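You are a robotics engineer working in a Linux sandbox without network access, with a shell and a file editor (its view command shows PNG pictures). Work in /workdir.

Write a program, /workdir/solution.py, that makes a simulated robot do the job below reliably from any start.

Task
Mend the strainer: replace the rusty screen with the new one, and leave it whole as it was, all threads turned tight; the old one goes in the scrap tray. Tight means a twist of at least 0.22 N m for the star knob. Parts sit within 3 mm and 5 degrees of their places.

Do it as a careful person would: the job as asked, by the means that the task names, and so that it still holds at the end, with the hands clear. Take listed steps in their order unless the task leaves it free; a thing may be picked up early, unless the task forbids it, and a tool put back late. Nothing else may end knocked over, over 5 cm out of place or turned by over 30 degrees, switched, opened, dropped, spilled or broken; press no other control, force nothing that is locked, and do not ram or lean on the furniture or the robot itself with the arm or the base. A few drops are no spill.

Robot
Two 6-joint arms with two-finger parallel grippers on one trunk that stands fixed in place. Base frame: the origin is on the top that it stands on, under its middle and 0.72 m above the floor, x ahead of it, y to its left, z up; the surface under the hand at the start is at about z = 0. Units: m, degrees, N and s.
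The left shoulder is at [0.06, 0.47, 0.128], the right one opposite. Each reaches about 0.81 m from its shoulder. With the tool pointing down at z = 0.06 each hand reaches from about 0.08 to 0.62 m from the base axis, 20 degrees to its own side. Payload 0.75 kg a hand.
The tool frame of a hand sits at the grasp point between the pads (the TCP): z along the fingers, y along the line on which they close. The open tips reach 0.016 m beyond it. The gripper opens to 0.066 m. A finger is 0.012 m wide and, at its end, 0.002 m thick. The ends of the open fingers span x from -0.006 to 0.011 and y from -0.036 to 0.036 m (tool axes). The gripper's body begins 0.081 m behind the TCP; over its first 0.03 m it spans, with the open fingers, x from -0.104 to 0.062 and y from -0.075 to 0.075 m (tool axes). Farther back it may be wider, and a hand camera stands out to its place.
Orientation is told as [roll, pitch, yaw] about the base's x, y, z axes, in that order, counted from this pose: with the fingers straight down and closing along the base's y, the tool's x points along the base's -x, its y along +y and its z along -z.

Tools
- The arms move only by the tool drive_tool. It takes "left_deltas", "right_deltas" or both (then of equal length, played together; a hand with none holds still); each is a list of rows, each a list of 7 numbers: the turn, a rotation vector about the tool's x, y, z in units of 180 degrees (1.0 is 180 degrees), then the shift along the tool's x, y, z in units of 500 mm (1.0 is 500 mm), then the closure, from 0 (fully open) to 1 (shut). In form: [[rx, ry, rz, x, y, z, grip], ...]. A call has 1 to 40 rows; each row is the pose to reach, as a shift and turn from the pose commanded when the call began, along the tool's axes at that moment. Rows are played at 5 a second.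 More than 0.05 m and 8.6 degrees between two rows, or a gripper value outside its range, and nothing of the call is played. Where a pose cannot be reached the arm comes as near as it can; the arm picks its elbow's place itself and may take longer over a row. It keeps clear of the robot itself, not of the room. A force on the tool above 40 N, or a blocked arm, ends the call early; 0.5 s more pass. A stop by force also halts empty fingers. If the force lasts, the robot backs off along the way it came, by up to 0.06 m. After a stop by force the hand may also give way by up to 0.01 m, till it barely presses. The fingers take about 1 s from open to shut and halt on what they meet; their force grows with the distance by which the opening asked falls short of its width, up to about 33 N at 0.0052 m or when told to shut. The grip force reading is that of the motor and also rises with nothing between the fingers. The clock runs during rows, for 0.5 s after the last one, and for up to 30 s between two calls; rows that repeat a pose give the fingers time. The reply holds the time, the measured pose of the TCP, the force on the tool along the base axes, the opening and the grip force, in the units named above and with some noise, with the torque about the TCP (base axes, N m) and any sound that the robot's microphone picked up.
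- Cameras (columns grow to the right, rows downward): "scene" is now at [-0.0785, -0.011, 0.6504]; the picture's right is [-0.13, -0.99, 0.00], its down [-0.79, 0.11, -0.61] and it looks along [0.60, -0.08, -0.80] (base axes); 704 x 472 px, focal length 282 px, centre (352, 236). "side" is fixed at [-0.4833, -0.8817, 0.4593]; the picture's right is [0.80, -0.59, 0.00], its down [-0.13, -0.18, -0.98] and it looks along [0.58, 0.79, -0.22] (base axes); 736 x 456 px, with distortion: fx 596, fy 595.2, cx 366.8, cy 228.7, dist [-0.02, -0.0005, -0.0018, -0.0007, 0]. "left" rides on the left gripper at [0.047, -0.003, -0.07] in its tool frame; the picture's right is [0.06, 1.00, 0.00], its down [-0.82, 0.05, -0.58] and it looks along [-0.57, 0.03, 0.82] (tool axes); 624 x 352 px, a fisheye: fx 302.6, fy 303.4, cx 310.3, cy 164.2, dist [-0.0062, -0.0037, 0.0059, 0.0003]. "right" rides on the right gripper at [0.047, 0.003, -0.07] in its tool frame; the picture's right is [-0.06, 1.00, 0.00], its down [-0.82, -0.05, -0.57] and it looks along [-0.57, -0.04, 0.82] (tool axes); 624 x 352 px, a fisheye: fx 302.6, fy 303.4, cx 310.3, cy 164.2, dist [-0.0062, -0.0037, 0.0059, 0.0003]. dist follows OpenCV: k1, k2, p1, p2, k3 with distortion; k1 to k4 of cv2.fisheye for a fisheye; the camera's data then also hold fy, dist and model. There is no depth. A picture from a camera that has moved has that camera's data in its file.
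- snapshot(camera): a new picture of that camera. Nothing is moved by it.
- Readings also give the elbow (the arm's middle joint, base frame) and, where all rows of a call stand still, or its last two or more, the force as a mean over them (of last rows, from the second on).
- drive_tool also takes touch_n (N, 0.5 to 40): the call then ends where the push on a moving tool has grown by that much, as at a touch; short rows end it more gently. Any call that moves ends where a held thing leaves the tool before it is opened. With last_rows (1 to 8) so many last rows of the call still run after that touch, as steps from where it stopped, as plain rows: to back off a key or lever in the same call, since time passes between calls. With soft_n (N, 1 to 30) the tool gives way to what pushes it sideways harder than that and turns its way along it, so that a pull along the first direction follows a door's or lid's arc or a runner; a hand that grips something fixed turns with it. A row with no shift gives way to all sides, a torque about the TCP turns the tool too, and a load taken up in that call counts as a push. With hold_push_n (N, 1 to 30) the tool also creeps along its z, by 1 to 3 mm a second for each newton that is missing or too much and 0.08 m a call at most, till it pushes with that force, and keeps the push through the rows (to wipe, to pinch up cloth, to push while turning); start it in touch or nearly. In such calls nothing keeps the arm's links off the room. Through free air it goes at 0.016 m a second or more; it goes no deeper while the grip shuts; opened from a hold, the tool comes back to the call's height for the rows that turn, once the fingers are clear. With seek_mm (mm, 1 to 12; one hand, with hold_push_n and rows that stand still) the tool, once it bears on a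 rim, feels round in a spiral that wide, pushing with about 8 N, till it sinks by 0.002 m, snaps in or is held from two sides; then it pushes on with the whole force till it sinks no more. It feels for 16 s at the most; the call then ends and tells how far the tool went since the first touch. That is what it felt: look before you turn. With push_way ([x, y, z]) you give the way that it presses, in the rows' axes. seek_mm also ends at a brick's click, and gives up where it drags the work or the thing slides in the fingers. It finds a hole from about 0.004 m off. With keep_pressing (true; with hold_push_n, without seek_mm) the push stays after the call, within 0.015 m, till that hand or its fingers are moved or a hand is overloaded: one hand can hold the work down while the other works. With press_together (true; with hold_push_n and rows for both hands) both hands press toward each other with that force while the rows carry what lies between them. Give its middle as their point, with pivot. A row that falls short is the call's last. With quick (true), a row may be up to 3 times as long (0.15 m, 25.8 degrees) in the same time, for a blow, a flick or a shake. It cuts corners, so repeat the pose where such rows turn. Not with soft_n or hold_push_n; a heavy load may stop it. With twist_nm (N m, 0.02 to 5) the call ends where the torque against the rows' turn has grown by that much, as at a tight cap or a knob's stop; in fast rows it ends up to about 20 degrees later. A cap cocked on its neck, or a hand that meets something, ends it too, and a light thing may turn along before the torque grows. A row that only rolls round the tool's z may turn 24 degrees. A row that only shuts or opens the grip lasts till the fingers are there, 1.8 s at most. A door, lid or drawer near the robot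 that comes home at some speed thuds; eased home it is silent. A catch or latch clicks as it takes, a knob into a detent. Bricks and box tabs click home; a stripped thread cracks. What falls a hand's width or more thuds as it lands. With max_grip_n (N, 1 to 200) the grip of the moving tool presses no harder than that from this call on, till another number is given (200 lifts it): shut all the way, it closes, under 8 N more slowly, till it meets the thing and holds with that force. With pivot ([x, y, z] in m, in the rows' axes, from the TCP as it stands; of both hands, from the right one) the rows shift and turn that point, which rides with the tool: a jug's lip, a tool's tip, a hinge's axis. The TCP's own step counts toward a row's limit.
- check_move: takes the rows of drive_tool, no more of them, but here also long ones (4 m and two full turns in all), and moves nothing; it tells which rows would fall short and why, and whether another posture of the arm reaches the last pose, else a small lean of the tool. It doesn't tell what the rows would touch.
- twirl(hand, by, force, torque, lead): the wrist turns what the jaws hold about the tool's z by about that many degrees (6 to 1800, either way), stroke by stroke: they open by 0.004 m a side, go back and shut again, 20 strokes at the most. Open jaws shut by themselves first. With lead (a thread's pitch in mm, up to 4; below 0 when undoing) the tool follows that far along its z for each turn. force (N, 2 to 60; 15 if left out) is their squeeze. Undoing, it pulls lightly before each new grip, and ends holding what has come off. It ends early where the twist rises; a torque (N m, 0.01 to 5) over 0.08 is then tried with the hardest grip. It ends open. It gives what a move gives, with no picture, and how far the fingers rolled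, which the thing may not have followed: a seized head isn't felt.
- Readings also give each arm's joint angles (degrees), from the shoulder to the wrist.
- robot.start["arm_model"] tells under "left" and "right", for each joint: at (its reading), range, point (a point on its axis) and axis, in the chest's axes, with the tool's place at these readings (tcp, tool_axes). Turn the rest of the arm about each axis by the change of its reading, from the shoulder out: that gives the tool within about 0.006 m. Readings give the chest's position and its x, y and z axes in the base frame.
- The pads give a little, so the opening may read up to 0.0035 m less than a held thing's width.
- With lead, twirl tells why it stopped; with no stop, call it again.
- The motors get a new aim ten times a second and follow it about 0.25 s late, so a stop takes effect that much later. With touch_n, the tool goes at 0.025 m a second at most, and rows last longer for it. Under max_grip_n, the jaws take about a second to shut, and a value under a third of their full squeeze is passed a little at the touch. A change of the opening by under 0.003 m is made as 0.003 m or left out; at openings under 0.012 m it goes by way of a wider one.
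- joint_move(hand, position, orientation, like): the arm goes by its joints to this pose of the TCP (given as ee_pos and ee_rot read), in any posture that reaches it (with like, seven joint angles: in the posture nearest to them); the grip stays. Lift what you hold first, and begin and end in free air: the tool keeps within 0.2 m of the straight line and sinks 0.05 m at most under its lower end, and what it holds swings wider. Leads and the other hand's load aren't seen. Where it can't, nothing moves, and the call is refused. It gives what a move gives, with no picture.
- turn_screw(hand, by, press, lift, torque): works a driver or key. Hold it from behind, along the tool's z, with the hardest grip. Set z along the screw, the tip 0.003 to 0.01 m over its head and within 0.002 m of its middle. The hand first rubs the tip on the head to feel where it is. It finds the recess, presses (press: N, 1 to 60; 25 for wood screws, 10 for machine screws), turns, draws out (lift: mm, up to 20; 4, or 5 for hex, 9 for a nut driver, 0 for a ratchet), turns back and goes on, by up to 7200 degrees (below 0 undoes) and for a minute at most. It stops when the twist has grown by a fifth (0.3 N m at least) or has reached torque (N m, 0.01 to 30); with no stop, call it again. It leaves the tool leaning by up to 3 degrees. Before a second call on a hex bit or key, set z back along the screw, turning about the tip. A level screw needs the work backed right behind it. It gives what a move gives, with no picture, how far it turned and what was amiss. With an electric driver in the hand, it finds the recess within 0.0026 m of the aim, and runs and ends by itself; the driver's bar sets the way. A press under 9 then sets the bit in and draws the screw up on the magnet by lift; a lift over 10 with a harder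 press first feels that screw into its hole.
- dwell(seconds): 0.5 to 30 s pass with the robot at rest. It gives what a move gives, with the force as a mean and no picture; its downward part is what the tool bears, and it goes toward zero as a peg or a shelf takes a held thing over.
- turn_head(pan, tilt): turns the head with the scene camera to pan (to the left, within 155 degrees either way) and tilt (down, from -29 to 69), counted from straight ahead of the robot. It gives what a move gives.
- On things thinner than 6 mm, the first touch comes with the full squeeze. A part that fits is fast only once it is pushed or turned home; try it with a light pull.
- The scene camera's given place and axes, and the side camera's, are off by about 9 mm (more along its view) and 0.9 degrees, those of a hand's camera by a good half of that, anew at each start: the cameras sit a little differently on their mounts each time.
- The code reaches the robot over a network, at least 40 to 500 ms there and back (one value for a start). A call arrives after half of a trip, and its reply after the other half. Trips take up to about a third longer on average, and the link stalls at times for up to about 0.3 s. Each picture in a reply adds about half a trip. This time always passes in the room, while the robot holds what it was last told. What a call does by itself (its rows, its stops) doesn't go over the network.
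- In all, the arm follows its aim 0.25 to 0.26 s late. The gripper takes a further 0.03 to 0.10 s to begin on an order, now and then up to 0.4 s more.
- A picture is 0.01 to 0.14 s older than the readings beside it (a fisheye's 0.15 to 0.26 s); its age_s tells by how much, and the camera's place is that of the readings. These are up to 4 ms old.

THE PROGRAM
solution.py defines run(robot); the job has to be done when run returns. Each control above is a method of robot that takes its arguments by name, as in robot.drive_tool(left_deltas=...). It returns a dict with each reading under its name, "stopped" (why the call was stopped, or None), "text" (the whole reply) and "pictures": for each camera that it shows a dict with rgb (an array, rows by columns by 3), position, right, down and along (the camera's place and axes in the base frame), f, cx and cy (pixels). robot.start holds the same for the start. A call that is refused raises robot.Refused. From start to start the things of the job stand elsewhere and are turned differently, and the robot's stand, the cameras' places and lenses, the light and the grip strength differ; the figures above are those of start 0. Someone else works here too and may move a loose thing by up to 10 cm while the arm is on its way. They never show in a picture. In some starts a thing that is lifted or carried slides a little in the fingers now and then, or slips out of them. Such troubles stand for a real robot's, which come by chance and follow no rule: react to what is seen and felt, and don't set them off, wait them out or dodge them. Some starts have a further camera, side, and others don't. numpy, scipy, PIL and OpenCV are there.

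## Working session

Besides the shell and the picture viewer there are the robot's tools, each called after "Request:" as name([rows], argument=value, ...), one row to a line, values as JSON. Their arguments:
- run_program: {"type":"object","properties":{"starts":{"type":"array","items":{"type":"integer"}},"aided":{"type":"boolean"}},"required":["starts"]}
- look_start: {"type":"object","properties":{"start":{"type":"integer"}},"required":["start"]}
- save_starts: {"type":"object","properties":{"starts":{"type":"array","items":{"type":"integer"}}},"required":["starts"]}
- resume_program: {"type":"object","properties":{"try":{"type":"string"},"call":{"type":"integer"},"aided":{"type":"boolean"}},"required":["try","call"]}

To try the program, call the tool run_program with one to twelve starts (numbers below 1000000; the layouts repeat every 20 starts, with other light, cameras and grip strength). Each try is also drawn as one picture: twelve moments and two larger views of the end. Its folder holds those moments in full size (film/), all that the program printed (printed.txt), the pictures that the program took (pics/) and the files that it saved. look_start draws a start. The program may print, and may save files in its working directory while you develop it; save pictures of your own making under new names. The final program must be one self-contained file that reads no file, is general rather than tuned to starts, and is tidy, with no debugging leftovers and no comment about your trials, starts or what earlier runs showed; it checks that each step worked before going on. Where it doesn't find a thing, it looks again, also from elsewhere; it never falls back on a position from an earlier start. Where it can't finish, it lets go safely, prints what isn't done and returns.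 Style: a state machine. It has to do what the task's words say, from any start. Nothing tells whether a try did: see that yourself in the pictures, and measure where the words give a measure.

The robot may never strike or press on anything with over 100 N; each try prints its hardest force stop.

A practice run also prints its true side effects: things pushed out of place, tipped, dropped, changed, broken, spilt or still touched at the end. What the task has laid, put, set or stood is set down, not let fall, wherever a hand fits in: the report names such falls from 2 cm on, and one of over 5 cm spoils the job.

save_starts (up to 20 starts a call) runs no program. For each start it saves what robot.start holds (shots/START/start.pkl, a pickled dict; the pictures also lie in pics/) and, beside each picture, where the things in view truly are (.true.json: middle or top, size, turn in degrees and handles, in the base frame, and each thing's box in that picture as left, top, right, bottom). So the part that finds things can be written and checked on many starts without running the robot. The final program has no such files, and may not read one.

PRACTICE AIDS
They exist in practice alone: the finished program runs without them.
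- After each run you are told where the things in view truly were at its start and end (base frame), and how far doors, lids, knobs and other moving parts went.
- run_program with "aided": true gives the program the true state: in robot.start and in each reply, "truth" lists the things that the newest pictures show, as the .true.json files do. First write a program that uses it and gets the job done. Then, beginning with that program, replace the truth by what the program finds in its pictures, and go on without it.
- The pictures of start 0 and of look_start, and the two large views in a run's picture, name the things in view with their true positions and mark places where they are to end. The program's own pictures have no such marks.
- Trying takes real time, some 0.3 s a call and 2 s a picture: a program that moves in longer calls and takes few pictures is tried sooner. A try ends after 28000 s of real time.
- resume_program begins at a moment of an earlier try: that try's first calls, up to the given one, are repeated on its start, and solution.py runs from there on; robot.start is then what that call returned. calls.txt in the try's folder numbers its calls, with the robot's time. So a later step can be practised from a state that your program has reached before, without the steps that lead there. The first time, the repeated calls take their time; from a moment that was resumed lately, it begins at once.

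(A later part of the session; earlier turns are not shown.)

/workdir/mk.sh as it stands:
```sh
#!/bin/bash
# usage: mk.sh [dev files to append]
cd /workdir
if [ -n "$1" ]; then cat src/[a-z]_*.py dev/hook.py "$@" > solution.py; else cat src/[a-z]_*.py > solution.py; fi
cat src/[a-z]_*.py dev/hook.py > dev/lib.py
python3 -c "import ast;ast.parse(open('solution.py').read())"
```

```bash
cd /workdir; cat src/a_geometry.py src/b_solids.py src/d_vision.py
```

```text
import copy
import enum
import itertools
from functools import partial

import cv2
import numpy as np
from numpy.linalg import inv, norm
from scipy.spatial.transform import Rotation

# ---------------------------------------------------------------- poses

MM = 0.001
EYE = np.eye(4)
POINTING_DOWN = np.diag([-1.0, 1.0, -1.0])


def pose(rotation, position):
    matrix = np.eye(4)
    matrix[:3, :3], matrix[:3, 3] = rotation, position
    return matrix


def shift(x=0.0, y=0.0, z=0.0):
    return pose(np.eye(3), [x, y, z])


def turn(axis, degrees):
    return pose(Rotation.from_euler(axis, degrees, degrees=True).as_matrix(), np.zeros(3))


def from_vector(vector):
    """The pose of a rotation vector followed by a position."""
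    return pose(Rotation.from_rotvec(vector[:3]).as_matrix(), vector[3:])


def to_vector(matrix):
    return np.r_[Rotation.from_matrix(matrix[:3, :3]).as_rotvec(), matrix[:3, 3]]


def from_axes(axes, position):
    u, _, vt = np.linalg.svd(np.array(axes, float).T)
    return pose(u @ vt, position)


def apply(matrix, points):
    return np.asarray(points) @ matrix[:3, :3].T + matrix[:3, 3]


def above(position, yaw):
    """A tool pose with the fingers straight down."""
    return shift(*position) @ turn("z", yaw) @ pose(POINTING_DOWN, np.zeros(3))


def raised(matrix, height):
    return shift(z=height) @ matrix


def heading(matrix):
    """The yaw of a part or a tool in degrees, read from its y axis."""
    return np.degrees(np.arctan2(-matrix[0, 1], matrix[1, 1]))


def lean(matrix):
    """The angle in degrees between a pose's z axis and straight up."""
    return np.degrees(np.arccos(np.clip(matrix[2, 2], -1, 1)))


def wrap(angle, period=360.0):
    return (angle + period / 2) % period - period / 2


def between(start, end, share):
    swing = Rotation.from_matrix(start[:3, :3].T @ end[:3, :3]).as_rotvec()
    return pose(start[:3, :3] @ Rotation.from_rotvec(swing * share).as_matrix(),
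                start[:3, 3] + share * (end[:3, 3] - start[:3, 3]))


def disc(radius, step):
    """Level offsets on a square grid within a radius."""
    axis = np.arange(-int(radius / step), int(radius / step) + 1) * step
    grid = np.stack(np.meshgrid(axis, axis, [0.0]), -1).reshape(-1, 3)
    return grid[norm(grid, axis=1) <= radius + 1e-9]


def sigmas(degrees, millimetres):
    return np.r_[np.radians(np.broadcast_to(degrees, 3)), np.broadcast_to(millimetres, 3) * MM]


def jacobian(function, size):
    base = function(np.zeros(size))
    return base, np.stack([(function(step) - base) / 1e-6 for step in 1e-6 * np.eye(size)], -1)


# ---------------------------------------------------------------- solids

# How a surface looks. METAL may be lighter or darker than GREY. No edge next to a VAGUE surface is used.
GREY, BLUE, WARM, DARK, BRIGHT, METAL, VAGUE = range(7)


def line(start, end, count):
    """Points along a segment, and its direction at each."""
    start, end = np.asarray(start, float), np.asarray(end, float)
    share = (np.arange(count)[:, None] + 0.5) / max(count, 1)
    return start + share * (end - start), np.tile((end - start) / norm(end - start), (count, 1))


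def joined(pieces):
    return tuple(np.concatenate(column) for column in zip(*pieces))


class Prism:
    """A convex outline (anticlockwise, mm) drawn out along z."""

    def __init__(self, outline, low, high, look, place=EYE, spacing=5):
        self.look, self.place = look, place
        corners, low, high = np.asarray(outline) * MM, low * MM, high * MM
        following = np.roll(corners, -1, 0)
        outward = (following - corners)[:, ::-1] * [1, -1] / norm(following - corners, axis=1, keepdims=True)
        self.normals = np.vstack([np.c_[outward, np.zeros(len(corners))], [0, 0, 1], [0, 0, -1]])
        self.offsets = np.r_[(outward * corners).sum(1), high, -low]
        ends = [pair for a, b in zip(corners, following) for pair in (
            ([*a, low], [*b, low]), ([*a, high], [*b, high]), ([*a, low], [*a, high]))]
        self.samples = joined([line(a, b, int(norm(np.subtract(a, b)) / (spacing * MM) + 0.7)) for a, b in ends])

    def edges(self, eye):
        return self.samples

    def distance(self, points):
        return (points @ self.normals.T - self.offsets).max(1)

    def hit(self, eye, rays):
        slope = rays @ self.normals.T
        reach = (self.offsets - self.normals @ eye) / np.where(slope == 0, 1e-15, slope)
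        near, far = np.where(slope < 0, reach, 0).max(1), np.where(slope >= 0, reach, np.inf).min(1)
        return np.where(near < far, near, np.inf)


class Tube:
    """A cylinder along z (mm), hollow where it has a bore."""

    def __init__(self, radius, low, high, look, place=EYE, bore=0.0, density=32):
        self.radius, self.low, self.high, self.bore = radius * MM, low * MM, high * MM, bore * MM
        self.look, self.place, self.density = look, place, density
        angle = (np.arange(density) + 0.5) * 2 * np.pi / density
        circle = np.c_[np.cos(angle), np.sin(angle), 0 * angle]
        self.rims = [(circle * r + [0, 0, z], np.cross([0, 0, 1], circle))
                     for r in (self.radius, self.bore) if r for z in (self.low, self.high)]

    def edges(self, eye):
        spread = np.arccos(self.radius / max(self.radius, norm(eye[:2])))
        flanks = [self.radius * np.array([np.cos(angle), np.sin(angle)])
                  for angle in np.arctan2(eye[1], eye[0]) + np.array([-spread, spread])]
        return joined(self.rims + [line([*xy, self.low], [*xy, self.high], max(2, self.density // 4))
                                   for xy in flanks])

    def distance(self, points):
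        across = norm(points[:, :2], axis=1)
        outside = np.c_[np.maximum(across - self.radius, self.bore - across if self.bore else -np.inf),
                        np.maximum(points[:, 2] - self.high, self.low - points[:, 2])]
        return norm(np.maximum(outside, 0), axis=1) + np.minimum(outside.max(1), 0)

    def hit(self, eye, rays):
        a, b = (rays[:, :2] ** 2).sum(1) + 1e-15, rays[:, :2] @ eye[:2]

        def span(radius):
            root = np.sqrt(np.maximum(b * b - a * (eye[:2] @ eye[:2] - radius ** 2), 0))
            return (-b - root) / a, (-b + root) / a

        rise = np.where(rays[:, 2] == 0, 1e-15, rays[:, 2])
        low, high = (self.low - eye[2]) / rise, (self.high - eye[2]) / rise
        enter, leave = span(self.radius)
        near = np.maximum(np.maximum(np.minimum(low, high), enter), 0)
        far = np.minimum(np.maximum(low, high), leave)
        if self.bore:
            enter, leave = span(self.bore)
            near = np.where((near > enter) & (near < leave), leave, near)
        return np.where(near < far, near, np.inf)


def rectangle(x, y, y_low=None):
    y_low = -y if y_low is None else y_low
    return [(-x, y_low), (x, y_low), (x, y), (-x, y)]


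def hexagon(radius):
    return [(radius * np.cos(angle), radius * np.sin(angle)) for angle in np.arange(6) * np.pi / 3]


def placed(solids, where=EYE):
    return [(solid, where @ solid.place) for solid in solids]


def cast(scene, eye, rays):
    """The distance to, and the look of, what each ray meets first."""
    depth, look = np.full(len(rays), np.inf), np.full(len(rays), GREY)
    for solid, where in scene:
        reach = solid.hit((eye - where[:3, 3]) @ where[:3, :3], rays @ where[:3, :3])
        look[reach < depth] = solid.look
        depth = np.minimum(depth, reach)
    return depth, look


def edge_samples(scene, eye):
    pieces = []
    for solid, where in scene:
        points, directions = solid.edges((eye - where[:3, 3]) @ where[:3, :3])
        pieces.append((apply(where, points), directions @ where[:3, :3].T))
    return joined(pieces)


# ---------------------------------------------------------------- pictures

HUE_OF_LOOK = np.array([0.0, 0.3, -0.45, 0.0, 0.0, 0.0, 0.0])
LIGHT_OF_LOOK = np.array([0, 0, 0, -1, 1, 0, 0])


class View:
    """A picture with its lens and its camera's pose."""

    def __init__(self, picture, camera):
        self.camera, self.rgb = camera, picture["rgb"]
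        self.focal = np.array([picture["f"], picture.get("fy", picture["f"])])
        self.centre = np.array([picture["cx"], picture["cy"]])
        self.fisheye = np.r_[picture["dist"][::-1], 1] if picture.get("model") == "fisheye" else None
        self.blocked = np.zeros(self.rgb.shape[:2], np.uint8)
        image = cv2.GaussianBlur(self.rgb.astype(np.float32), (0, 0), 0.6) + 3
        lit = image[::4, ::4].reshape(-1, 3)
        lit = lit[(lit[:, 1] >= np.percentile(lit[:, 1], 45)) & (lit[:, 2] >= 0.85 * lit[:, 0])]
        self.image = image / np.median(lit / lit[:, 1:2], axis=0).astype(np.float32)

    def project(self, points, camera=None):
        camera = self.camera if camera is None else camera
        local = (np.asarray(points) - camera[:3, 3]) @ camera[:3, :3]
        if self.fisheye is None:
            return self.centre + self.focal * local[..., :2] / np.maximum(local[..., 2:], 1e-3)
        radius = norm(local[..., :2], axis=-1, keepdims=True) + 1e-12
        angle = np.arctan2(radius, local[..., 2:])
        return self.centre + self.focal * local[..., :2] / radius * angle * np.polyval(self.fisheye, angle ** 2)

    def rays(self, pixels):
        flat = (np.asarray(pixels, float) - self.centre) / self.focal
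        radius = norm(flat, axis=-1, keepdims=True) + 1e-12
        angle = np.arctan(radius)
        if self.fisheye is not None:
            for _ in range(5):
                angle = radius / np.polyval(self.fisheye, angle ** 2)
        return np.concatenate([flat / radius * np.sin(angle), np.cos(angle)], -1) @ self.camera[:3, :3].T

    def at_height(self, pixels, height):
        rays, eye = self.rays(pixels), self.camera[:3, 3]
        return eye + rays * (height - eye[2]) / np.minimum(rays[..., 2:], -1e-3)

    def shows(self, pixels, margin=4):
        rows, columns = self.blocked.shape
        inside = ((pixels > margin) & (pixels < np.array([columns, rows]) - 1 - margin)).all(-1)
        index = np.where(inside[..., None], pixels, 0).round().astype(int)
        return inside & (self.blocked[index[..., 1], index[..., 0]] == 0)

    def sample(self, pixels):
        pixels = pixels.astype(np.float32)
        return cv2.remap(self.image, pixels[..., 0], pixels[..., 1], cv2.INTER_LINEAR,
                         borderMode=cv2.BORDER_REPLICATE)

    def block_fingers(self, tool, width):
        for side in (-1, 1):
            for hull in ([(-1.5, 0, 16.3), (9, 0, 16.3), (9, 2.3, 16.3), (-27, 7, -58), (16, 18, -18), (16, 0, -18)],
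                         [(-27, 7, -58), (16, 0, -18), (24, 0, -45), (28, 45, -30), (-20, 80, -60), (18, 45, -15)]):
                corners = np.array([(x, side * (width / 2 / MM + y), z) for x, y, z in hull]) * MM
                dense = np.vstack([line(a, b, 8)[0] for i, a in enumerate(corners) for b in corners[:i]] + [corners])
                pixels = self.project(apply(tool, dense)).round().astype(np.int32)
                cv2.fillConvexPoly(self.blocked, cv2.convexHull(pixels), 1)
        self.blocked = cv2.dilate(self.blocked, np.ones((7, 7), np.uint8))

    def normals(self, points, directions):
        pixels = self.project(points)
        along = self.project(points + 1e-4 * directions) - pixels
        return pixels, along[:, ::-1] * [-1, 1] / (norm(along, axis=1, keepdims=True) + 1e-12)

    def outline(self, target, scene, room=2.0, only_shown=True):
        """The target's edge points that can be seen between two different looks, each some pixels wide."""
        eye, scene = self.camera[:3, 3], target + scene
        points, directions = edge_samples(target, eye)
        keep = np.flatnonzero(self.shows(self.project(points)) | (not only_shown))
        distance = norm(points[keep] - eye, axis=1)
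        keep = keep[cast(scene, eye, (points[keep] - eye) / distance[:, None])[0] > distance - MM]
        points = points[keep]
        pixels, normals = self.normals(points, directions[keep])
        probes = pixels + np.array([-room, -0.15, 0.15, room])[:, None, None] * normals
        a, b, c, d = cast(scene, eye, self.rays(probes.reshape(-1, 2)))[1].reshape(4, -1)
        keep = (a == b) & (c == d) & (b != c) & (b != VAGUE) & (c != VAGUE)
        return points[keep], pixels[keep], normals[keep], b[keep], c[keep]

    def find_edges(self, pixels, normals, before, after, reach):
        """How far along each normal the look turns from before to after, and where it does at all."""
        side = 4
        steps, rows = np.arange(-reach - 2, reach + 2.01, 0.5), np.arange(len(pixels))
        colour = self.sample(pixels[:, None] + steps[:, None] * normals[:, None])
        light, hue = colour[..., 0] + colour[..., 2], hue_of(colour)
        first, second = HUE_OF_LOOK[before][:, None], HUE_OF_LOOK[after][:, None]
        by_hue, brighter = first != second, np.sign(LIGHT_OF_LOOK[after] - LIGHT_OF_LOOK[before])[:, None]
        signal = np.where(by_hue, (hue - first) / np.where(by_hue, second - first, 1), np.log(light))
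        low, high = signal[:, :-2 * side], signal[:, 2 * side:]
        rising = np.where(by_hue, 1, np.where(brighter == 0, np.sign(high - low), brighter))
        misfit = (0.7 * np.maximum(0, low - 0.3) + 0.7 * np.maximum(0, 0.6 - high)
                  + np.maximum(0, -0.4 - low) * (first == 0) + np.maximum(0, high - 1.4) * (second == 0))
        score = np.where(by_hue, np.minimum(high, 1.2) - np.maximum(low, -0.2) - misfit,
                         np.minimum((high - low) * rising, 1))
        steep = np.minimum((signal[:, side + 1:1 - side] - signal[:, side - 1:-1 - side]) * rising, 0.6)
        best = np.argmax(score + 0.5 * steep - 0.25 * np.abs(steps[side:-side]) / reach, axis=1)
        window = rows[:, None], best[:, None] + np.arange(2 * side + 1)
        hue, light = hue[window], light[window]
        ends = light[:, [0, -1]]
        half_hue = (hue[:, [0, -1]] * ends).sum(1, keepdims=True) / ends.sum(1, keepdims=True)
        level = np.where(by_hue, (hue - half_hue) * np.sign(second - first),
                         (light - ends.mean(1, keepdims=True)) * rising[rows, best][:, None])
        crossing = (level[:, :-1] <= 0) & (level[:, 1:] > 0)
        at = np.argmax(crossing * (10 - np.abs(np.arange(2 * side) - side + 0.5)), axis=1)
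        found = crossing[rows, at] & (score[rows, best] > np.where(by_hue[:, 0], 0.3, 0.12))
        share = level[rows, at] / np.where(found, level[rows, at] - level[rows, at + 1], 1)
        return steps[best + at] + 0.5 * share, found

    def hide(self, scene, margin=5):
        """A copy of this view with the solids blocked out."""
        view = copy.copy(self)
        mask = np.zeros_like(self.blocked)
        for piece in scene:
            points = edge_samples([piece], self.camera[:3, 3])[0]
            ahead = points[(points - self.camera[:3, 3]) @ self.camera[:3, 2] > 0.01]
            if len(ahead) > 2:
                cv2.fillConvexPoly(mask, cv2.convexHull(self.project(ahead).round().astype(np.int32)), 1)
        view.blocked = self.blocked | cv2.dilate(mask, np.ones((margin, margin), np.uint8))
        return view

    def slopes(self, blur):
        """The directions in which light and hue rise; of length 1 at a clear edge and 0 on plain ground."""
        fields = []
        for channel in (np.log(self.image[..., 0] + self.image[..., 2]), hue_of(self.image)):
            slope = np.dstack(np.gradient(cv2.GaussianBlur(channel, (0, 0), blur))[::-1])
            fields.append(slope / np.hypot(norm(slope, axis=2, keepdims=True), 0.035 / blur))
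        return (np.dstack(fields) * (self.blocked == 0)[..., None]).astype(np.float32)


def hue_of(colour):
    """Blue against warm, whatever the shading."""
    return (colour[..., 2] - colour[..., 0]) / (colour[..., 2] + colour[..., 0])


class Fit:
    """A pose fitted to edges: what the edges tell of it, and how many of them agree."""

    def __init__(self, where, information=None, agreeing=0, expected=0):
        self.where, self.information = where, np.zeros((6, 6)) if information is None else information
        self.agreeing, self.share = agreeing, agreeing / max(expected, 1)
        self.good = agreeing >= 9 and self.share > 0.45


def fit_pose(start, edges_at, moved, spread, reaches, prior=None):
    """Fit a pose to a picture's edges.

    edges_at(pose) gives the view and its outline; moved(view, pose, points, step) gives the pixels
    to which a small step of the pose takes the outline's points. The prior holds with that spread.
    """
    where, prior, result = start, start if prior is None else prior, Fit(start)
    stiffness = np.diag(1 / spread ** 2)
    for reach in reaches:
        view, (points, pixels, normals, before, after) = edges_at(where)
        if len(points) < 6:
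            return Fit(where)
        offsets, found = view.find_edges(pixels, normals, before, after, reach)
        _, slopes = jacobian(lambda step: (moved(view, where, points, step) * normals).sum(1), 6)
        step, scale = np.zeros(6), reach / 2
        for _ in range(3):
            weights = found / (1 + ((offsets - slopes @ step) / scale) ** 2) / max(0.5, reach / 4) ** 2
            information = slopes.T @ (slopes * weights[:, None])
            step = np.linalg.solve(information + stiffness,
                                   slopes.T @ (weights * offsets) + stiffness @ to_vector(inv(where) @ prior))
            scale = max(0.4, scale * 0.6)
        where = where @ from_vector(step)
        result = Fit(where, information, int((found & (np.abs(offsets - slopes @ step) < 0.8)).sum()), len(points))
    return result


def camera_moved(view, camera, points, step):
    return view.project(points, camera @ from_vector(step))


def part_moved(view, where, points, step):
    return view.project(apply(where @ from_vector(step) @ inv(where), points))


def fit_camera(view, target, scene, spread, reaches, prior=None):
    def edges_at(camera):
        view.camera = camera
        return view, view.outline(target, scene)

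    fit = fit_pose(view.camera, edges_at, camera_moved, spread, reaches, prior)
    view.camera = fit.where
    return fit


def fit_part(view, solids, start, scene, spread, reaches, prior=None, offset=EYE):
    return fit_pose(start, lambda where: (view, view.outline(placed(solids, where @ offset), scene)),
                    part_moved, spread, reaches, prior)


def fit_mount(view, width, told):
    """The hand camera's pose in the tool frame, from the outline of the fingers."""
    points, directions = finger_edges(width)

    def edges_at(mount):
        view.camera = mount
        return view, (points, *view.normals(points, directions),
                      np.full(len(points), DARK), np.full(len(points), GREY))

    guesses = np.stack(np.meshgrid(*(np.arange(-r, r + 0.1, s) for r, s in ((11, 1), (11, 1), (22, 2)))), -1)
    guesses = guesses.reshape(-1, 3) * MM
    _, (_, _, normals, _, _) = edges_at(told)
    pixels = view.project(points[::2] - (guesses @ told[:3, :3].T)[:, None])
    inside, outside = (view.sample(pixels + s * normals[::2]).max(2) for s in (-3, 3))
    table = np.percentile(view.image[..., 1], 75)
    start = told @ shift(*guesses[np.argmax(np.clip((outside - inside) / table, -0.1, 0.4).mean(1))])
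    return fit_pose(start, edges_at, camera_moved, sigmas(0.5, 6), (6, 4, 3, 2, 2), told)


def likeness(view, field, target, shifts):
    """How well the target's outline follows the picture's slopes after each of these shifts, up to 1."""
    points, _, normals, before, after = view.outline(target, [], 0.3, False)
    if len(points) < 12:
        return np.zeros(len(shifts))
    keep = slice(None, None, 1 + len(points) // 120)
    points, normals, before, after = points[keep], normals[keep], before[keep], after[keep]
    pixels = view.project(points + shifts[:, None]).astype(np.float32)
    seen = cv2.remap(field, pixels[..., 0], pixels[..., 1], cv2.INTER_LINEAR)
    bluer = np.sign(HUE_OF_LOOK[after] - HUE_OF_LOOK[before])
    sign = np.where(bluer != 0, bluer, np.sign(LIGHT_OF_LOOK[after] - LIGHT_OF_LOOK[before]))
    slope = np.where(bluer[:, None] != 0, seen[..., 2:], seen[..., :2])
    across = slope[..., 0] * normals[:, 0] + slope[..., 1] * normals[:, 1]
    along = slope[..., 0] * normals[:, 1] - slope[..., 1] * normals[:, 0]
    return (np.where(sign == 0, np.abs(across), across * sign) - 0.5 * np.abs(along)).mean(1)


def search(view, solids, postures, centre, radius, blur):
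    """Slide solids about on a level round a centre. Gives the best likeness and the pose that has it."""
    field, best = view.slopes(blur), (-1.0, EYE)
    distance = norm(view.camera[:3, 3] - centre)
    tile = min(0.2 * distance, 1.4 * radius)
    shifts = disc(tile * 0.72, 1.2 * blur * distance / view.focal[0])
    for middle in centre + disc(radius + 0.35 * tile, tile):
        if view.shows(view.project(middle + disc(tile, tile / 2)), 0).any():
            for posture in postures:
                scores = likeness(view, field, placed(solids, shift(*middle) @ posture), shifts)
                if scores.max() > best[0]:
                    best = scores.max(), shift(*(middle + shifts[scores.argmax()])) @ posture
    return best


def hue_match(view, scene, search):
    """The shift in pixels at which the scene's blue and warm surfaces best match the picture, and how well."""
    rows, columns = view.blocked.shape
    grid = np.stack(np.meshgrid(np.arange(1.5, columns - 2, 4), np.arange(1.5, rows - 2, 4)), -1)
    look = cast(scene, view.camera[:3, 3], view.rays(grid.reshape(-1, 2)))[1].reshape(grid.shape[:2])
    model = np.sign(HUE_OF_LOOK[look]).astype(np.float32)
    hue = hue_of(view.image)
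    seen = (np.clip((hue - 0.12) / 0.1, 0, 1) - np.clip((-hue - 0.2) / 0.15, 0, 1)) * (view.blocked == 0)
    seen = cv2.resize(seen.astype(np.float32), model.shape[::-1], interpolation=cv2.INTER_AREA)
    pad = search // 4
    score = cv2.matchTemplate(cv2.copyMakeBorder(seen, pad, pad, pad, pad, cv2.BORDER_CONSTANT), model, cv2.TM_CCORR)
    _, best, _, at = cv2.minMaxLoc(score)
    return 4.0 * (np.array(at) - pad), best / max(1.0, np.abs(model).sum())


def aim_roughly(view, scene, landmark, search):
    """Turn a view's camera so that the scene falls roughly where the picture has it."""
    pixel = view.project(landmark)
    expected, seen = view.rays(pixel), view.rays(pixel + hue_match(view, scene, search)[0])
    view.camera = pose(Rotation.from_rotvec(np.cross(seen, expected)).as_matrix() @ view.camera[:3, :3],
                       view.camera[:3, 3])
```

```bash
cd /workdir; cat src/e_arm.py; cat dev/trace.py dev/inject.py dev/hook.py dev/vw.py dev/calls.py dev/rep.py
```

```text
# ---------------------------------------------------------------- the arms

OPEN_WIDTH = 0.066
JOINTS = [0, 1, 3, 4, 5, 6]
DEAD_BAND = np.radians([0.14, 1.1, 0.3, 0.08, 0.2, 0.15])
MOST_SAG = np.radians(4)
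RUN_UP = np.radians([0.2, 0.6, 0.6, 0.3, 0.5, 0.3])


class Trouble(Exception):
    """A step has not worked."""


def camera_pose(picture):
    return from_axes([picture["right"], picture["down"], picture["along"]], picture["position"])


class Chain:
    """The kinematics of one arm, as its readings tell them."""

    def __init__(self, start, side):
        model, chest = start["arm_model"][side], from_axes(start["chest axes"], start["chest position"])
        self.zero, self.limits = (np.radians(np.array(model[key])[JOINTS]) for key in ("at", "range"))
        axes = np.array(model["axis"])[JOINTS] @ chest[:3, :3].T
        self.axes, self.pivots = axes / norm(axes, axis=1, keepdims=True), apply(chest, model["point"])[JOINTS]
        self.home = chest @ from_axes(model["tool_axes"], model["tcp"])

    def forward(self, joints):
        """The tool's pose, and the place and axis of each joint."""
        where, pivots, axes = EYE, np.zeros((6, 3)), np.zeros((6, 3))
        for i, rotation in enumerate(Rotation.from_rotvec(self.axes * (joints - self.zero)[:, None]).as_matrix()):
            pivots[i], axes[i] = apply(where, self.pivots[i]), where[:3, :3] @ self.axes[i]
            where = where @ pose(rotation, self.pivots[i] - rotation @ self.pivots[i])
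        return where @ self.home, pivots, axes

    def allows(self, joints):
        return ((joints > self.limits[:, 0] + 0.03) & (joints < self.limits[:, 1] - 0.03)).all()

    def inverse(self, target, joints):
        """The joints that reach a pose, starting from the given ones, or None."""
        for _ in range(30):
            where, pivots, axes = self.forward(joints)
            error = np.r_[target[:3, 3] - where[:3, 3],
                          Rotation.from_matrix(target[:3, :3] @ where[:3, :3].T).as_rotvec()]
            if np.abs(error).max() < 1e-5:
                return joints
            slopes = np.vstack([np.cross(axes, where[:3, 3] - pivots).T, axes.T])
            step = np.linalg.solve(slopes.T @ slopes + 1e-6 * np.eye(6), slopes.T @ error)
            joints = joints + step * min(1.0, 0.4 / np.abs(step).max())
        return None


class Arm:
    """One arm, moved in the strainer's frame.

    Its true pose differs from its readings by joint offsets, the place of its base and the mount of its
    camera. These are fitted to every picture that it takes of the strainer.
    """

    SPREAD = np.r_[np.radians([1, 1, 1.5, 3, 3, 3]), sigmas([0.2, 0.2, 2], [15, 15, 4]), sigmas(0.5, 6)]

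    def __init__(self, robot, side):
        self.robot, self.side, self.chain = robot, side, Chain(robot.start, side)
        self.base_guess, self.errors, self.nudge, self.sightings = EYE, np.zeros(18), EYE, []
        self.closure, self.mount_fit = 0.0, None
        self.finger_pictures = [robot.start["pictures"][side]["rgb"].max(2)]
        self.read(robot.start)
        self.command, self.sag = self.read_pose, np.zeros(6)
        self.told_mount = inv(self.read_pose) @ camera_pose(robot.start["pictures"][side])

    def read(self, reply):
        self.reply, self.width = reply, reply[f"{self.side}_width"]
        self.force, self.twist = reply[f"{self.side}_ft_force"], reply[f"{self.side}_torque"][2]
        rotation = Rotation.from_euler("xyz", reply[f"{self.side}_ee_rot"], degrees=True).as_matrix()
        self.read_pose = pose(rotation @ POINTING_DOWN, reply[f"{self.side}_ee_pos"])
        self.joints = np.radians(np.array(reply[f"{self.side}_joint angles"])[JOINTS])
        self.take_pose(self.read_pose)
        return reply

    def take_pose(self, read_pose):
        joints = self.chain.inverse(read_pose, self.joints)
        self.joints = self.joints if joints is None else joints

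    # -- calibration

    def base(self, errors):
        return self.base_guess @ from_vector(errors[6:12])

    def model_tool(self, joints, errors):
        return self.base(errors) @ self.chain.forward(joints + errors[:6])[0]

    def model_mount(self, errors):
        return self.told_mount @ from_vector(errors[12:])

    @property
    def tool(self):
        return self.nudge @ self.model_tool(self.joints, self.errors)

    @property
    def mount(self):
        return self.model_mount(self.errors)

    def joints_for(self, target, seed):
        joints = self.chain.inverse(inv(self.nudge @ self.base(self.errors)) @ target, seed + self.errors[:6])
        return None if joints is None else joints - self.errors[:6]

    def posture(self, target):
        """The joints for a pose anywhere in reach, with the elbow and the wrist off their ends, or None."""
        joints = self.joints_for(target, self.joints)
        if joints is not None and joints[4] < 0:
            joints = self.joints_for(target, joints * [1, 1, 1, 1, -1, 1] + [0, 0, 0, np.pi, 0, np.pi])
        if joints is None:
            return None
        joints = wrap(joints, 2 * np.pi)
        elbow, roll, wrist = np.degrees(joints[2:5])
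        easy = 20 < elbow < 156 and abs(roll) < 110 and 20 < wrist < 120 and np.degrees(abs(joints[5])) < 170
        return joints if easy and self.chain.allows(joints) else None

    def calibrate(self):
        def whitener(fit, noise):
            covariance = inv(fit.information + 1e-3 * np.eye(6)) * 4 + np.diag(noise ** 2)
            return np.linalg.cholesky(inv(covariance)).T

        seen = [(joints, inv(fit.where), whitener(fit, sigmas(0.05, 0.25))) for joints, fit in self.sightings[-24:]]
        mounted = whitener(self.mount_fit, sigmas(0.02, 0.05))

        def misfit(step):
            errors = self.errors + step
            mount = self.model_mount(errors)
            return np.concatenate([errors / self.SPREAD, mounted @ to_vector(inv(self.mount_fit.where) @ mount)] + [
                white @ to_vector(back @ self.model_tool(joints, errors) @ mount) for joints, back, white in seen])

        for _ in range(3 if len(seen) < 4 else 1):
            residuals, slopes = jacobian(misfit, 18)
            self.errors = self.errors - np.linalg.lstsq(slopes, residuals, rcond=None)[0]

    def picture(self):
        picture = self.robot.snapshot(camera=self.side)["pictures"][self.side]
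        self.take_pose(camera_pose(picture) @ inv(self.told_mount))
        if len(self.finger_pictures) < 5 and abs(self.width - OPEN_WIDTH) < MM:
            self.finger_pictures.append(picture["rgb"].max(2))
            brightest = np.dstack([np.max(self.finger_pictures, axis=0)] * 3)
            self.mount_fit = fit_mount(View({**picture, "rgb": brightest}, EYE), self.width, self.told_mount)
            self.calibrate()
        view = View(picture, self.tool @ self.mount)
        view.block_fingers(self.tool, self.width)
        return view

    def sight(self, view, target, scene):
        """Correct the arm's pose by the strainer in a view. False where too little of it is seen."""
        expected = view.camera
        if len(self.sightings) < 2:
            aim_roughly(view, target + scene, [0, 0, 0.04], 64)
            fit = fit_camera(view, target, scene, sigmas(4, 15), (16, 12, 12, 8, 8, 6, 4, 3, 2, 2), expected)
        else:
            fit = fit_camera(view, target, scene, sigmas(1, 3), (8, 5, 3, 2, 2))
        if fit.agreeing < 30 or fit.share < 0.6:
            view.camera = expected
            return False
        self.sightings.append((self.joints, fit))
        self.calibrate()
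        modelled = self.model_tool(self.joints, self.errors) @ self.mount
        stiffness = np.diag(1 / sigmas(0.15, 0.6) ** 2)
        step = np.linalg.solve(fit.information + stiffness, fit.information @ to_vector(inv(modelled) @ fit.where))
        view.camera = modelled @ from_vector(step)
        self.nudge = view.camera @ inv(modelled)
        return True

    # -- motion

    def plan(self, targets, stride):
        """The joints along straight lines through the targets."""
        path, here = [self.joints], self.tool
        for target in targets:
            change = to_vector(inv(here) @ target)
            count = int(np.ceil(max(norm(change[3:]) / stride, np.degrees(norm(change[:3])) / 7, 1e-6)))
            for i in range(1, count + 1):
                joints = self.joints_for(between(here, target, i / count), path[-1])
                if joints is None or not self.chain.allows(joints):
                    raise Trouble(f"the {self.side} arm cannot reach")
                path.append(joints)
            here = target
        return path[1:]

    def drive(self, poses, **options):
        """Command these poses in turn, given as the readings tell them."""
        rows, previous = [], self.command
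        for wanted in poses:
            change = to_vector(inv(previous) @ wanted)
            rolls = norm(np.delete(change, 2)) < 1e-6
            count = int(max(norm(change[3:]) / 0.045, np.degrees(norm(change[:3])) / (23 if rolls else 8.3))) + 1
            rows += [between(previous, wanted, i / count) for i in range(1, count + 1)]
            previous = wanted
        for first in range(0, len(rows), 40):
            deltas = [[*map(float, to_vector(inv(self.command) @ row) / np.repeat([np.pi, 0.5], 3)), self.closure]
                      for row in rows[first:first + 40]]
            self.read(self.robot.drive_tool(**{f"{self.side}_deltas": deltas}, **options))
            if self.reply["stopped"]:
                self.command = self.read_pose
                return False
            self.command = rows[first:first + 40][-1]
        return True

    @property
    def commanded(self):
        return self.chain.inverse(self.command, self.joints)

    def play(self, path, **options):
        return self.drive([self.chain.forward(joints)[0] for joints in path], **options)

    def follow(self, path, **options):
        """Run through joint positions, leading each joint by its friction."""
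        rows, previous = [], self.joints
        lead = np.clip((self.commanded - self.joints - self.sag) / DEAD_BAND, -1, 1)
        for joints in path:
            lead = np.clip(lead + (joints - previous) / np.radians(0.06), -1, 1)
            rows.append(joints + self.sag + lead * DEAD_BAND)
            previous = joints
        return self.play(rows + rows[-1:], **options)

    def travel(self, path):
        """Run through free air, and learn how far each joint hangs off its command."""
        if not self.follow(path):
            raise Trouble(f"the {self.side} arm was stopped: {self.reply['stopped']}")
        shortfall = np.clip(path[-1] - self.joints, -DEAD_BAND - 0.005, DEAD_BAND + 0.005)
        self.sag = np.clip(self.sag + 0.5 * shortfall, -MOST_SAG, MOST_SAG)

    def move(self, *targets, stride=0.03):
        self.travel(self.plan(targets, stride))

    def off(self, target, point=EYE):
        """How far a point that rides with the tool is from where the target pose has it."""
        return (self.tool @ point - target @ point)[:3, 3]

    def settle(self, target, within, point=EYE, tries=12):
        """Come to rest on a pose in free air. Every joint backs off and arrives from the same side each time."""
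        goal = self.joints_for(target, self.joints)
        way = np.where(self.joints_for(raised(target, -MM), goal) - goal < -2e-4, -1.0, 1.0)
        aim, back = goal + self.sag + way * DEAD_BAND, way * (2 * DEAD_BAND + RUN_UP)
        ease = way * DEAD_BAND * [1, 0, 0, 1, 0, 1]
        for attempt in range(tries):
            if not self.play([aim - share * back for share in (1, 1, 0.3, 0.15, 0.05, 0, 0)] + [aim - ease]):
                raise Trouble(f"the {self.side} arm was stopped: {self.reply['stopped']}")
            off = self.off(target, point)
            if norm(off[:2]) < within * (1 + attempt / tries) and abs(off[2]) < 2 * MM:
                break
            aim = aim + (goal - self.joints) * (0.9 if attempt < 2 else 0.5)
        if norm(off) > 5 * MM:
            raise Trouble(f"the {self.side} hand does not get to its place")
        self.sag = aim - goal - way * DEAD_BAND

    def nudge_by(self, steps, **options):
        """Shift and turn the command along the tool's own axes."""
        return self.drive([self.command @ step for step in steps], **options)

    def set_opening(self, width):
        """Open or shut the fingers, and wait until they are there or squeeze something."""
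        self.closure = float(np.clip(1 - width / OPEN_WIDTH, 0, 1))
        for _ in range(4):
            before = self.width
            self.nudge_by([EYE] * (2 if width else 4))
            squeezing = self.reply[f"{self.side}_gripper_force"] > 20 or abs(self.width - before) < 0.3 * MM
            if abs(self.width - width) < 2 * MM or (width == 0 and squeezing):
                return
        if abs(self.width - width) > 8 * MM:
            raise Trouble(f"the {self.side} fingers do not open")
# ---- dev trace
import time, traceback
_job = {}
def _truth_of(h, part):
    names = {'cover': 'strainer cover'}.get(part.name, 'star knob' if 'knob' in part.name else part.name)
    for e in h.robot.log[::-1][:3]:
        t = [x for x in truth(e[2], names) if 'centre' in x] if 'truth' in e[2] else []
        if t and 'c' in _job: return [((np.array(x['centre']) - _job['c']) * 1000).round().astype(int).tolist() + [x['yaw'], x['tilt']] for x in t]
def P(r, *a):
    if r.live: print(len(r.log) - 1, 't%d' % _job.get('clock', 0), *a, file=_job['f'], flush=True)
def wrap_m(cls, name, fn):
    old = getattr(cls, name); static = isinstance(cls.__dict__[name], staticmethod)
    def g(*a, **k):
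        out = old(*a, **k); fn(out, *a, **k); return out
    setattr(cls, name, staticmethod(g) if static else g)
def mm(x): return None if x is None else (np.asarray(x) * 1000).round(1)
def pz(w): return None if w is None else f'{mm(w[:3, 3])} h{heading(w):.1f} l{lean(w):.1f}'
class Late(BaseException): pass
LIMIT = 2400
def _read(out, s, reply):
    _job['clock'] = reply.get('clock', 0)
    if _job['clock'] > LIMIT: raise Late()
wrap_m(Arm, 'read', _read)
wrap_m(Arm, 'settle', lambda o, s, t, w, p=EYE, **k: P(s.robot, 'settle', mm(s.off(t, p)), np.degrees(s.sag).round(1)))
wrap_m(Hand, 'try_to_go', lambda o, s, *a, **k: P(s.robot, s.side, 'go', pz(o), 'off', o is not None and mm(s.off(o)), 'w', s.width, np.degrees(s.joints).round()))
wrap_m(Bench, 'tray_floor', lambda o, s, *a: P(_job['r'], 'tray_floor', np.round(o, 3)))
wrap_m(Job, 'screw_on', lambda o, s, k: P(_job['r'], 'screwed', k.name))
wrap_m(Hand, 'tighten', lambda o, s, t: P(s.robot, 'tighten', o, t, [k.turns for k in s.bench.knobs]))
wrap_m(Hand, 'let_go', lambda o, s: P(s.robot, 'let go', pz(s.tool)))
wrap_m(Hand, 'sink', lambda o, s, t, *a: P(s.robot, 'sink', mm(s.off(t)), 'F', s.reply[s.side + '_ft_force']))
wrap_m(Hand, 'lift', lambda o, s, p: P(s.robot, 'lift', p.name, 'grip', pz(s.grip), 'w', s.width))
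wrap_m(Hand, 'regauge', lambda o, s: P(s.robot, 'regauge', o, pz(s.grip), 'part', pz(s.tool @ s.grip), _truth_of(s, s.held)))
wrap_m(Hand, 'lower_into', lambda o, s, seat, e: P(s.robot, 'in seat', mm((s.tool @ s.grip - seat)[:3, 3]), 'F', s.reply[s.side + '_ft_force'], _truth_of(s, s.held)))
wrap_m(Hand, 'sweep', lambda o, s, p: P(s.robot, 'sweep', np.round(o)))
wrap_m(Hand, 'tug', lambda o, s: P(s.robot, 'tug', o, pz(s.tool)))
wrap_m(Arm, 'nudge_by', lambda o, s, st, **k: ('twist_nm' in k or len(st) == 3) and P(s.robot, 'twist', s.twist, 'yaw %.1f' % heading(s.tool), mm(s.tool[:3, 3]), s.force, (s.reply['stopped'] or '')[:80], _truth_of(s, _job['job'].bench.knobs[0])))
_spot = Bench.spot
def spot(s, v, t, *a):
    _job['scores'] = []; o = _spot(s, v, t, *a)
    P(_job['r'], 'spot', t.name, [pz(x) for x in o], _job.get('scores'), _truth_of(_job['job'].hand, t)); return o
Bench.spot = spot
_confirm = Bench.confirm
def confirm(*a):
    _job['scores'] = []; return _confirm(*a)
Bench.confirm = confirm
wrap_m(Bench, 'confirm', lambda o, s, v, t, e, *a, **k: P(_job['r'], 'confirm', t.name, pz(o), _job.get('scores'), _job.get('fit'), _truth_of(_job['job'].hand, t)))
wrap_m(Arm, 'sight', lambda o, s, *a: P(s.robot, 'sight', o, _job.get('fit'), 'nudge', mm((s.nudge @ s.tool - s.tool)[:3, 3])))
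wrap_m(Job, '__init__', lambda o, s, r: _job.update(job=s))
_search, _fit_pose, _run = search, fit_pose, run
def search(*a):
    o = _search(*a); _job.setdefault('scores', []).append(round(float(o[0]), 2)); return o
def fit_pose(*a):
    o = _fit_pose(*a); _job['fit'] = (o.agreeing, round(o.share, 2)); return o
_print = print
def print(*a, **k):
    if 'file' in k: return _print(*a, **k)
    if _job['r'].live:
        if not a[0].startswith('done'): _print(len(_job['r'].log) - 1, *a)
        P(_job['r'], '##', *a)
_views = []
def _look(v, s):
    d = dict(v.__dict__); d.pop('image'); d.pop('rgb'); d['blocked'] = np.packbits(d['blocked'], axis=1)
    _views.append(dict(call=len(s.robot.log) - 1, view=d, side=s.side, tool=s.tool, base=s.bench.base, held=s.held and s.held.name, grip=s.grip,
                       things={t.name: (t.place, getattr(t, 'seated', False)) for t in s.bench.things}))
wrap_m(Hand, 'look', _look)
wrap_m(Bench, 'sits', lambda o, s, v, p: P(_job['r'], 'sits', p.name, o, _job.get('fit'), _truth_of(_job['job'].hand, p)))
REPLAY = (None, 0)
def run(robot):
    r = _job['r'] = Logged(robot, *REPLAY); _job['f'] = open('trace.txt', 'w'); t0 = time.time()
    t = truth(r.start, 'strainer cover')
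    if t: _job['c'] = np.array(t[0]['centre']) * [1, 1, 0]
    try: _run(r)
    except Late: _print('LATE')
    except Exception: _print(traceback.format_exc()[-900:])
    finally:
        r.save(); pickle.dump(_views, open('views.pkl', 'wb')); _print('calls', len(r.log), 'clock', _job.get('clock'), 'real %d' % (time.time() - t0), 'cpu %d' % time.process_time())
# ---- dev fault injection: the fingers are opened by chance during a carry
import random
_inj = dict(left=None, n=0)
_lift = Hand.lift
def _planned_lift(s, part):
    if 'rng' not in _inj: _inj['rng'] = random.Random(int(np.abs(np.array(s.robot.start['left_ee_pos'])).sum() * 1e5) + SEED)
    r = _inj['rng']; p = CHANCE.get(part.name.split()[-1], 0)
    _inj['left'] = r.uniform(0.01, 0.16) if r.random() < p and _inj['n'] < MOST and not _inj.get('busy') else None
    return _lift(s, part)
Hand.lift = _planned_lift
_pio = Job.put_in_order
def _put_in_order(s, *a):
    _inj['busy'] = True
    try: return _pio(s, *a)
    finally: _inj['busy'] = False
Job.put_in_order = _put_in_order
def _drive_tool(s, **kw):
    key = 'left_deltas' if 'left_deltas' in kw else 'right_deltas'; h = _job['job'].hands[key[0] == 'r']
    if _inj['left'] is not None and h.held:
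        rows = kw[key]; P_ = np.vstack([np.zeros(3), np.array(rows)[:, 3:6] * 0.5]); d = np.cumsum(norm(np.diff(P_, axis=0), axis=1))
        if d[-1] > _inj['left']:
            k = int(np.argmax(d > _inj['left'])); n = len(rows); rows = [list(x) for x in rows[:min(k + 3, 33)]]; rows += [list(rows[-1]) for _ in range(7)]
            for x in rows[k:k + 3]: x[6] = max(0.0, 1 - (h.held.width + 0.014) / 0.066)
            kw[key] = rows; _inj['left'] = None; _inj['n'] += 1; print('INJECT', h.held.name, 'row', k, 'of', n)
            out = Logged.__getattr__(s, 'drive_tool')(**kw); out['stopped'] = 'injected'; return out
        else: _inj['left'] -= d[-1]
    return Logged.__getattr__(s, 'drive_tool')(**kw)
Logged.drive_tool = _drive_tool
SEED, MOST, CHANCE = 0, 3, dict(knob=0.4, bar=0.2, cover=0.4, screen=0.5)


# ---- dev hook
import pickle
np.set_printoptions(precision=2, suppress=True, linewidth=200)
class Logged:
    def __init__(s, robot, replay=None, upto=0):
        s._r = robot; s.Refused = robot.Refused
        s.old = pickle.load(open(f'/workdir/runs/{replay}/log.pkl', 'rb'))[:upto + 1] if replay else [('start', {}, robot.start)]
        s.start = s.old[0][2]; s.log = s.old[:1]
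    @property
    def live(s): return len(s.log) >= len(s.old)
    def __getattr__(s, name):
        def f(**kw):
            if not s.live:
                e = s.old[len(s.log)]; assert e[0] == name, (len(s.log), e[0], name)
                s.log.append(e); return e[2]
            out = getattr(s._r, name)(**kw); s.log.append((name, kw, out)); return out
        return f
    def save(s): pickle.dump(s.log, open('log.pkl', 'wb'))
def show(a, tag='', more=''):
    if not a.robot.live: return
    l = a.reply; h = a.side; T = a.tool
    print(len(a.robot.log) - 1, tag, (T[:3, 3] * 1000).round(1), 'tilt', np.degrees(T[:2, 2]).round(1), 'yaw', round(heading(T), 1), 'F', l[h + '_ft_force'], 'Tz', l[h + '_torque'][2], 'w', l[h + '_width'], l['stopped'] or '', extra(l), more)
def extra(reply):
    skip = ('left_', 'right_', 'chest', 'head', 'clock', 'left j', 'right j', 'stopped')
    return ' | '.join(x for x in reply['text'].split('\n') if not x.startswith(skip))
def truth(reply, name):
    return [t for t in reply.get('truth', {}).get('things', []) if t['name'] == name] if isinstance(reply.get('truth'), dict) else [t for t in reply.get('truth', []) if t['name'] == name]
def tr(reply, name): return [(t['centre'], t['yaw'], t['tilt']) for t in truth(reply, name) if 'centre' in t]
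def roll(a, yaw, step=20, **kw):
    d = heading(a.tool) - yaw
    d = d if abs(d) > 1e-3 else 1e-3
    n = int(np.ceil(abs(d) / step))
    return a.nudge_by([turn('z', d * (i + 1) / n) for i in range(n)], **kw)
import sys; sys.path.insert(0,'/workdir/dev')
from off import *
def load(run):
    import os
    new=os.path.exists(f'/workdir/runs/{run}/views.pkl'); log=new and pickle.load(open(f'/workdir/runs/{run}/log.pkl','rb'))
    for e in pickle.load(open(f'/workdir/runs/{run}/views.pkl' if new else f'/workdir/dev/views_{run}.pkl','rb')):
        d=e['view']
        if new: d['rgb']=log[e['call']][2]['pictures'][e['side']]['rgb']; d['blocked']=np.unpackbits(d['blocked'],axis=1)
        v=View(dict(rgb=d['rgb'],f=1,cx=0,cy=0),EYE); v.__dict__.update(d)
        b=Bench(); b.base=e['base']
        for t in b.things: t.place,s=e['things'][t.name]; t.seated=s
        yield e,v,b
def pz(w): return None if w is None else f'{(w[:3, 3]*1e3).round(1)} h{heading(w):.1f} l{lean(w):.1f}'
import lib
LAST={'s':[],'f':[]}
_s,_f=lib.search,lib.fit_pose
def s_(*a): o=_s(*a); LAST['s'].append(round(float(o[0]),2)); return o
def f_(*a): o=_f(*a); LAST['f'].append((o.agreeing,round(o.share,2))); return o
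lib.search,lib.fit_pose=s_,f_
def last():
    o=f"{LAST['s']} {LAST['f']}"; LAST['s'].clear(); LAST['f'].clear(); return o
import sys,pickle,numpy as np
log=pickle.load(open(f'/workdir/runs/{sys.argv[1]}/log.pkl','rb'))
for i in range(int(sys.argv[2]),min(len(log),int(sys.argv[3])+1)):
    n,kw,o=log[i]
    if n!='drive_tool': print(i,n,kw); continue
    s='left' if 'left_deltas' in kw else 'right'; r=np.array(kw[s+'_deltas'])
    T=[(t['name'][:5],t['centre'],t['yaw'],t['tilt']) for t in o.get('truth',[]) if len(sys.argv)>4 and sys.argv[4] in t['name'] and 'centre' in t]
    print(i,s[0],len(r),'rot',(r[-1,:3]*180).round(1),'d',(r[-1,3:6]*500).round(1),'pos',(np.array(o[s+'_ee_pos'])*1000).round(1),o[s+'_ee_rot'],'F',o[s+'_ft_force'],'Tz',o[s+'_torque'][2],'w',o[s+'_width'],o[s+'_gripper_force'],(o['stopped'] or '')[:70],*T)
"""Replay a run's log through solution.py (built with dev/trace.py) up to a call; gives the job."""
import sys, os, pickle, importlib.util
sys.path.insert(0, '/workdir/dev')
class End(BaseException): pass
def replay(run, upto, verbose=False):
    spec = importlib.util.spec_from_file_location('sol', '/workdir/solution.py'); m = importlib.util.module_from_spec(spec); spec.loader.exec_module(m)
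    class R:
        Refused = ValueError
        def __getattr__(s, name):
            def f(**kw): raise End()
            return f
    m.REPLAY = (run, upto); m.Logged.save = lambda s: None
    if verbose: m.P = lambda r, *a: len(r.log) > verbose and print(len(r.log) - 1, *a)
    os.chdir('/tmp')
    try: m.run(R())
    except End: pass
    os.chdir('/workdir')
    return m, m._job['job']
```

```bash
cd /workdir; cp -r src dev/src_023; cp solution.py dev/sol_023.py; ./mk.sh; wc solution.py; df -h /workdir | tail -1; du -sh runs
```

```text
 1822  9993 87605 solution.py
/dev/vda        252G  6.8G   75G   9% /
4.8G	runs
```

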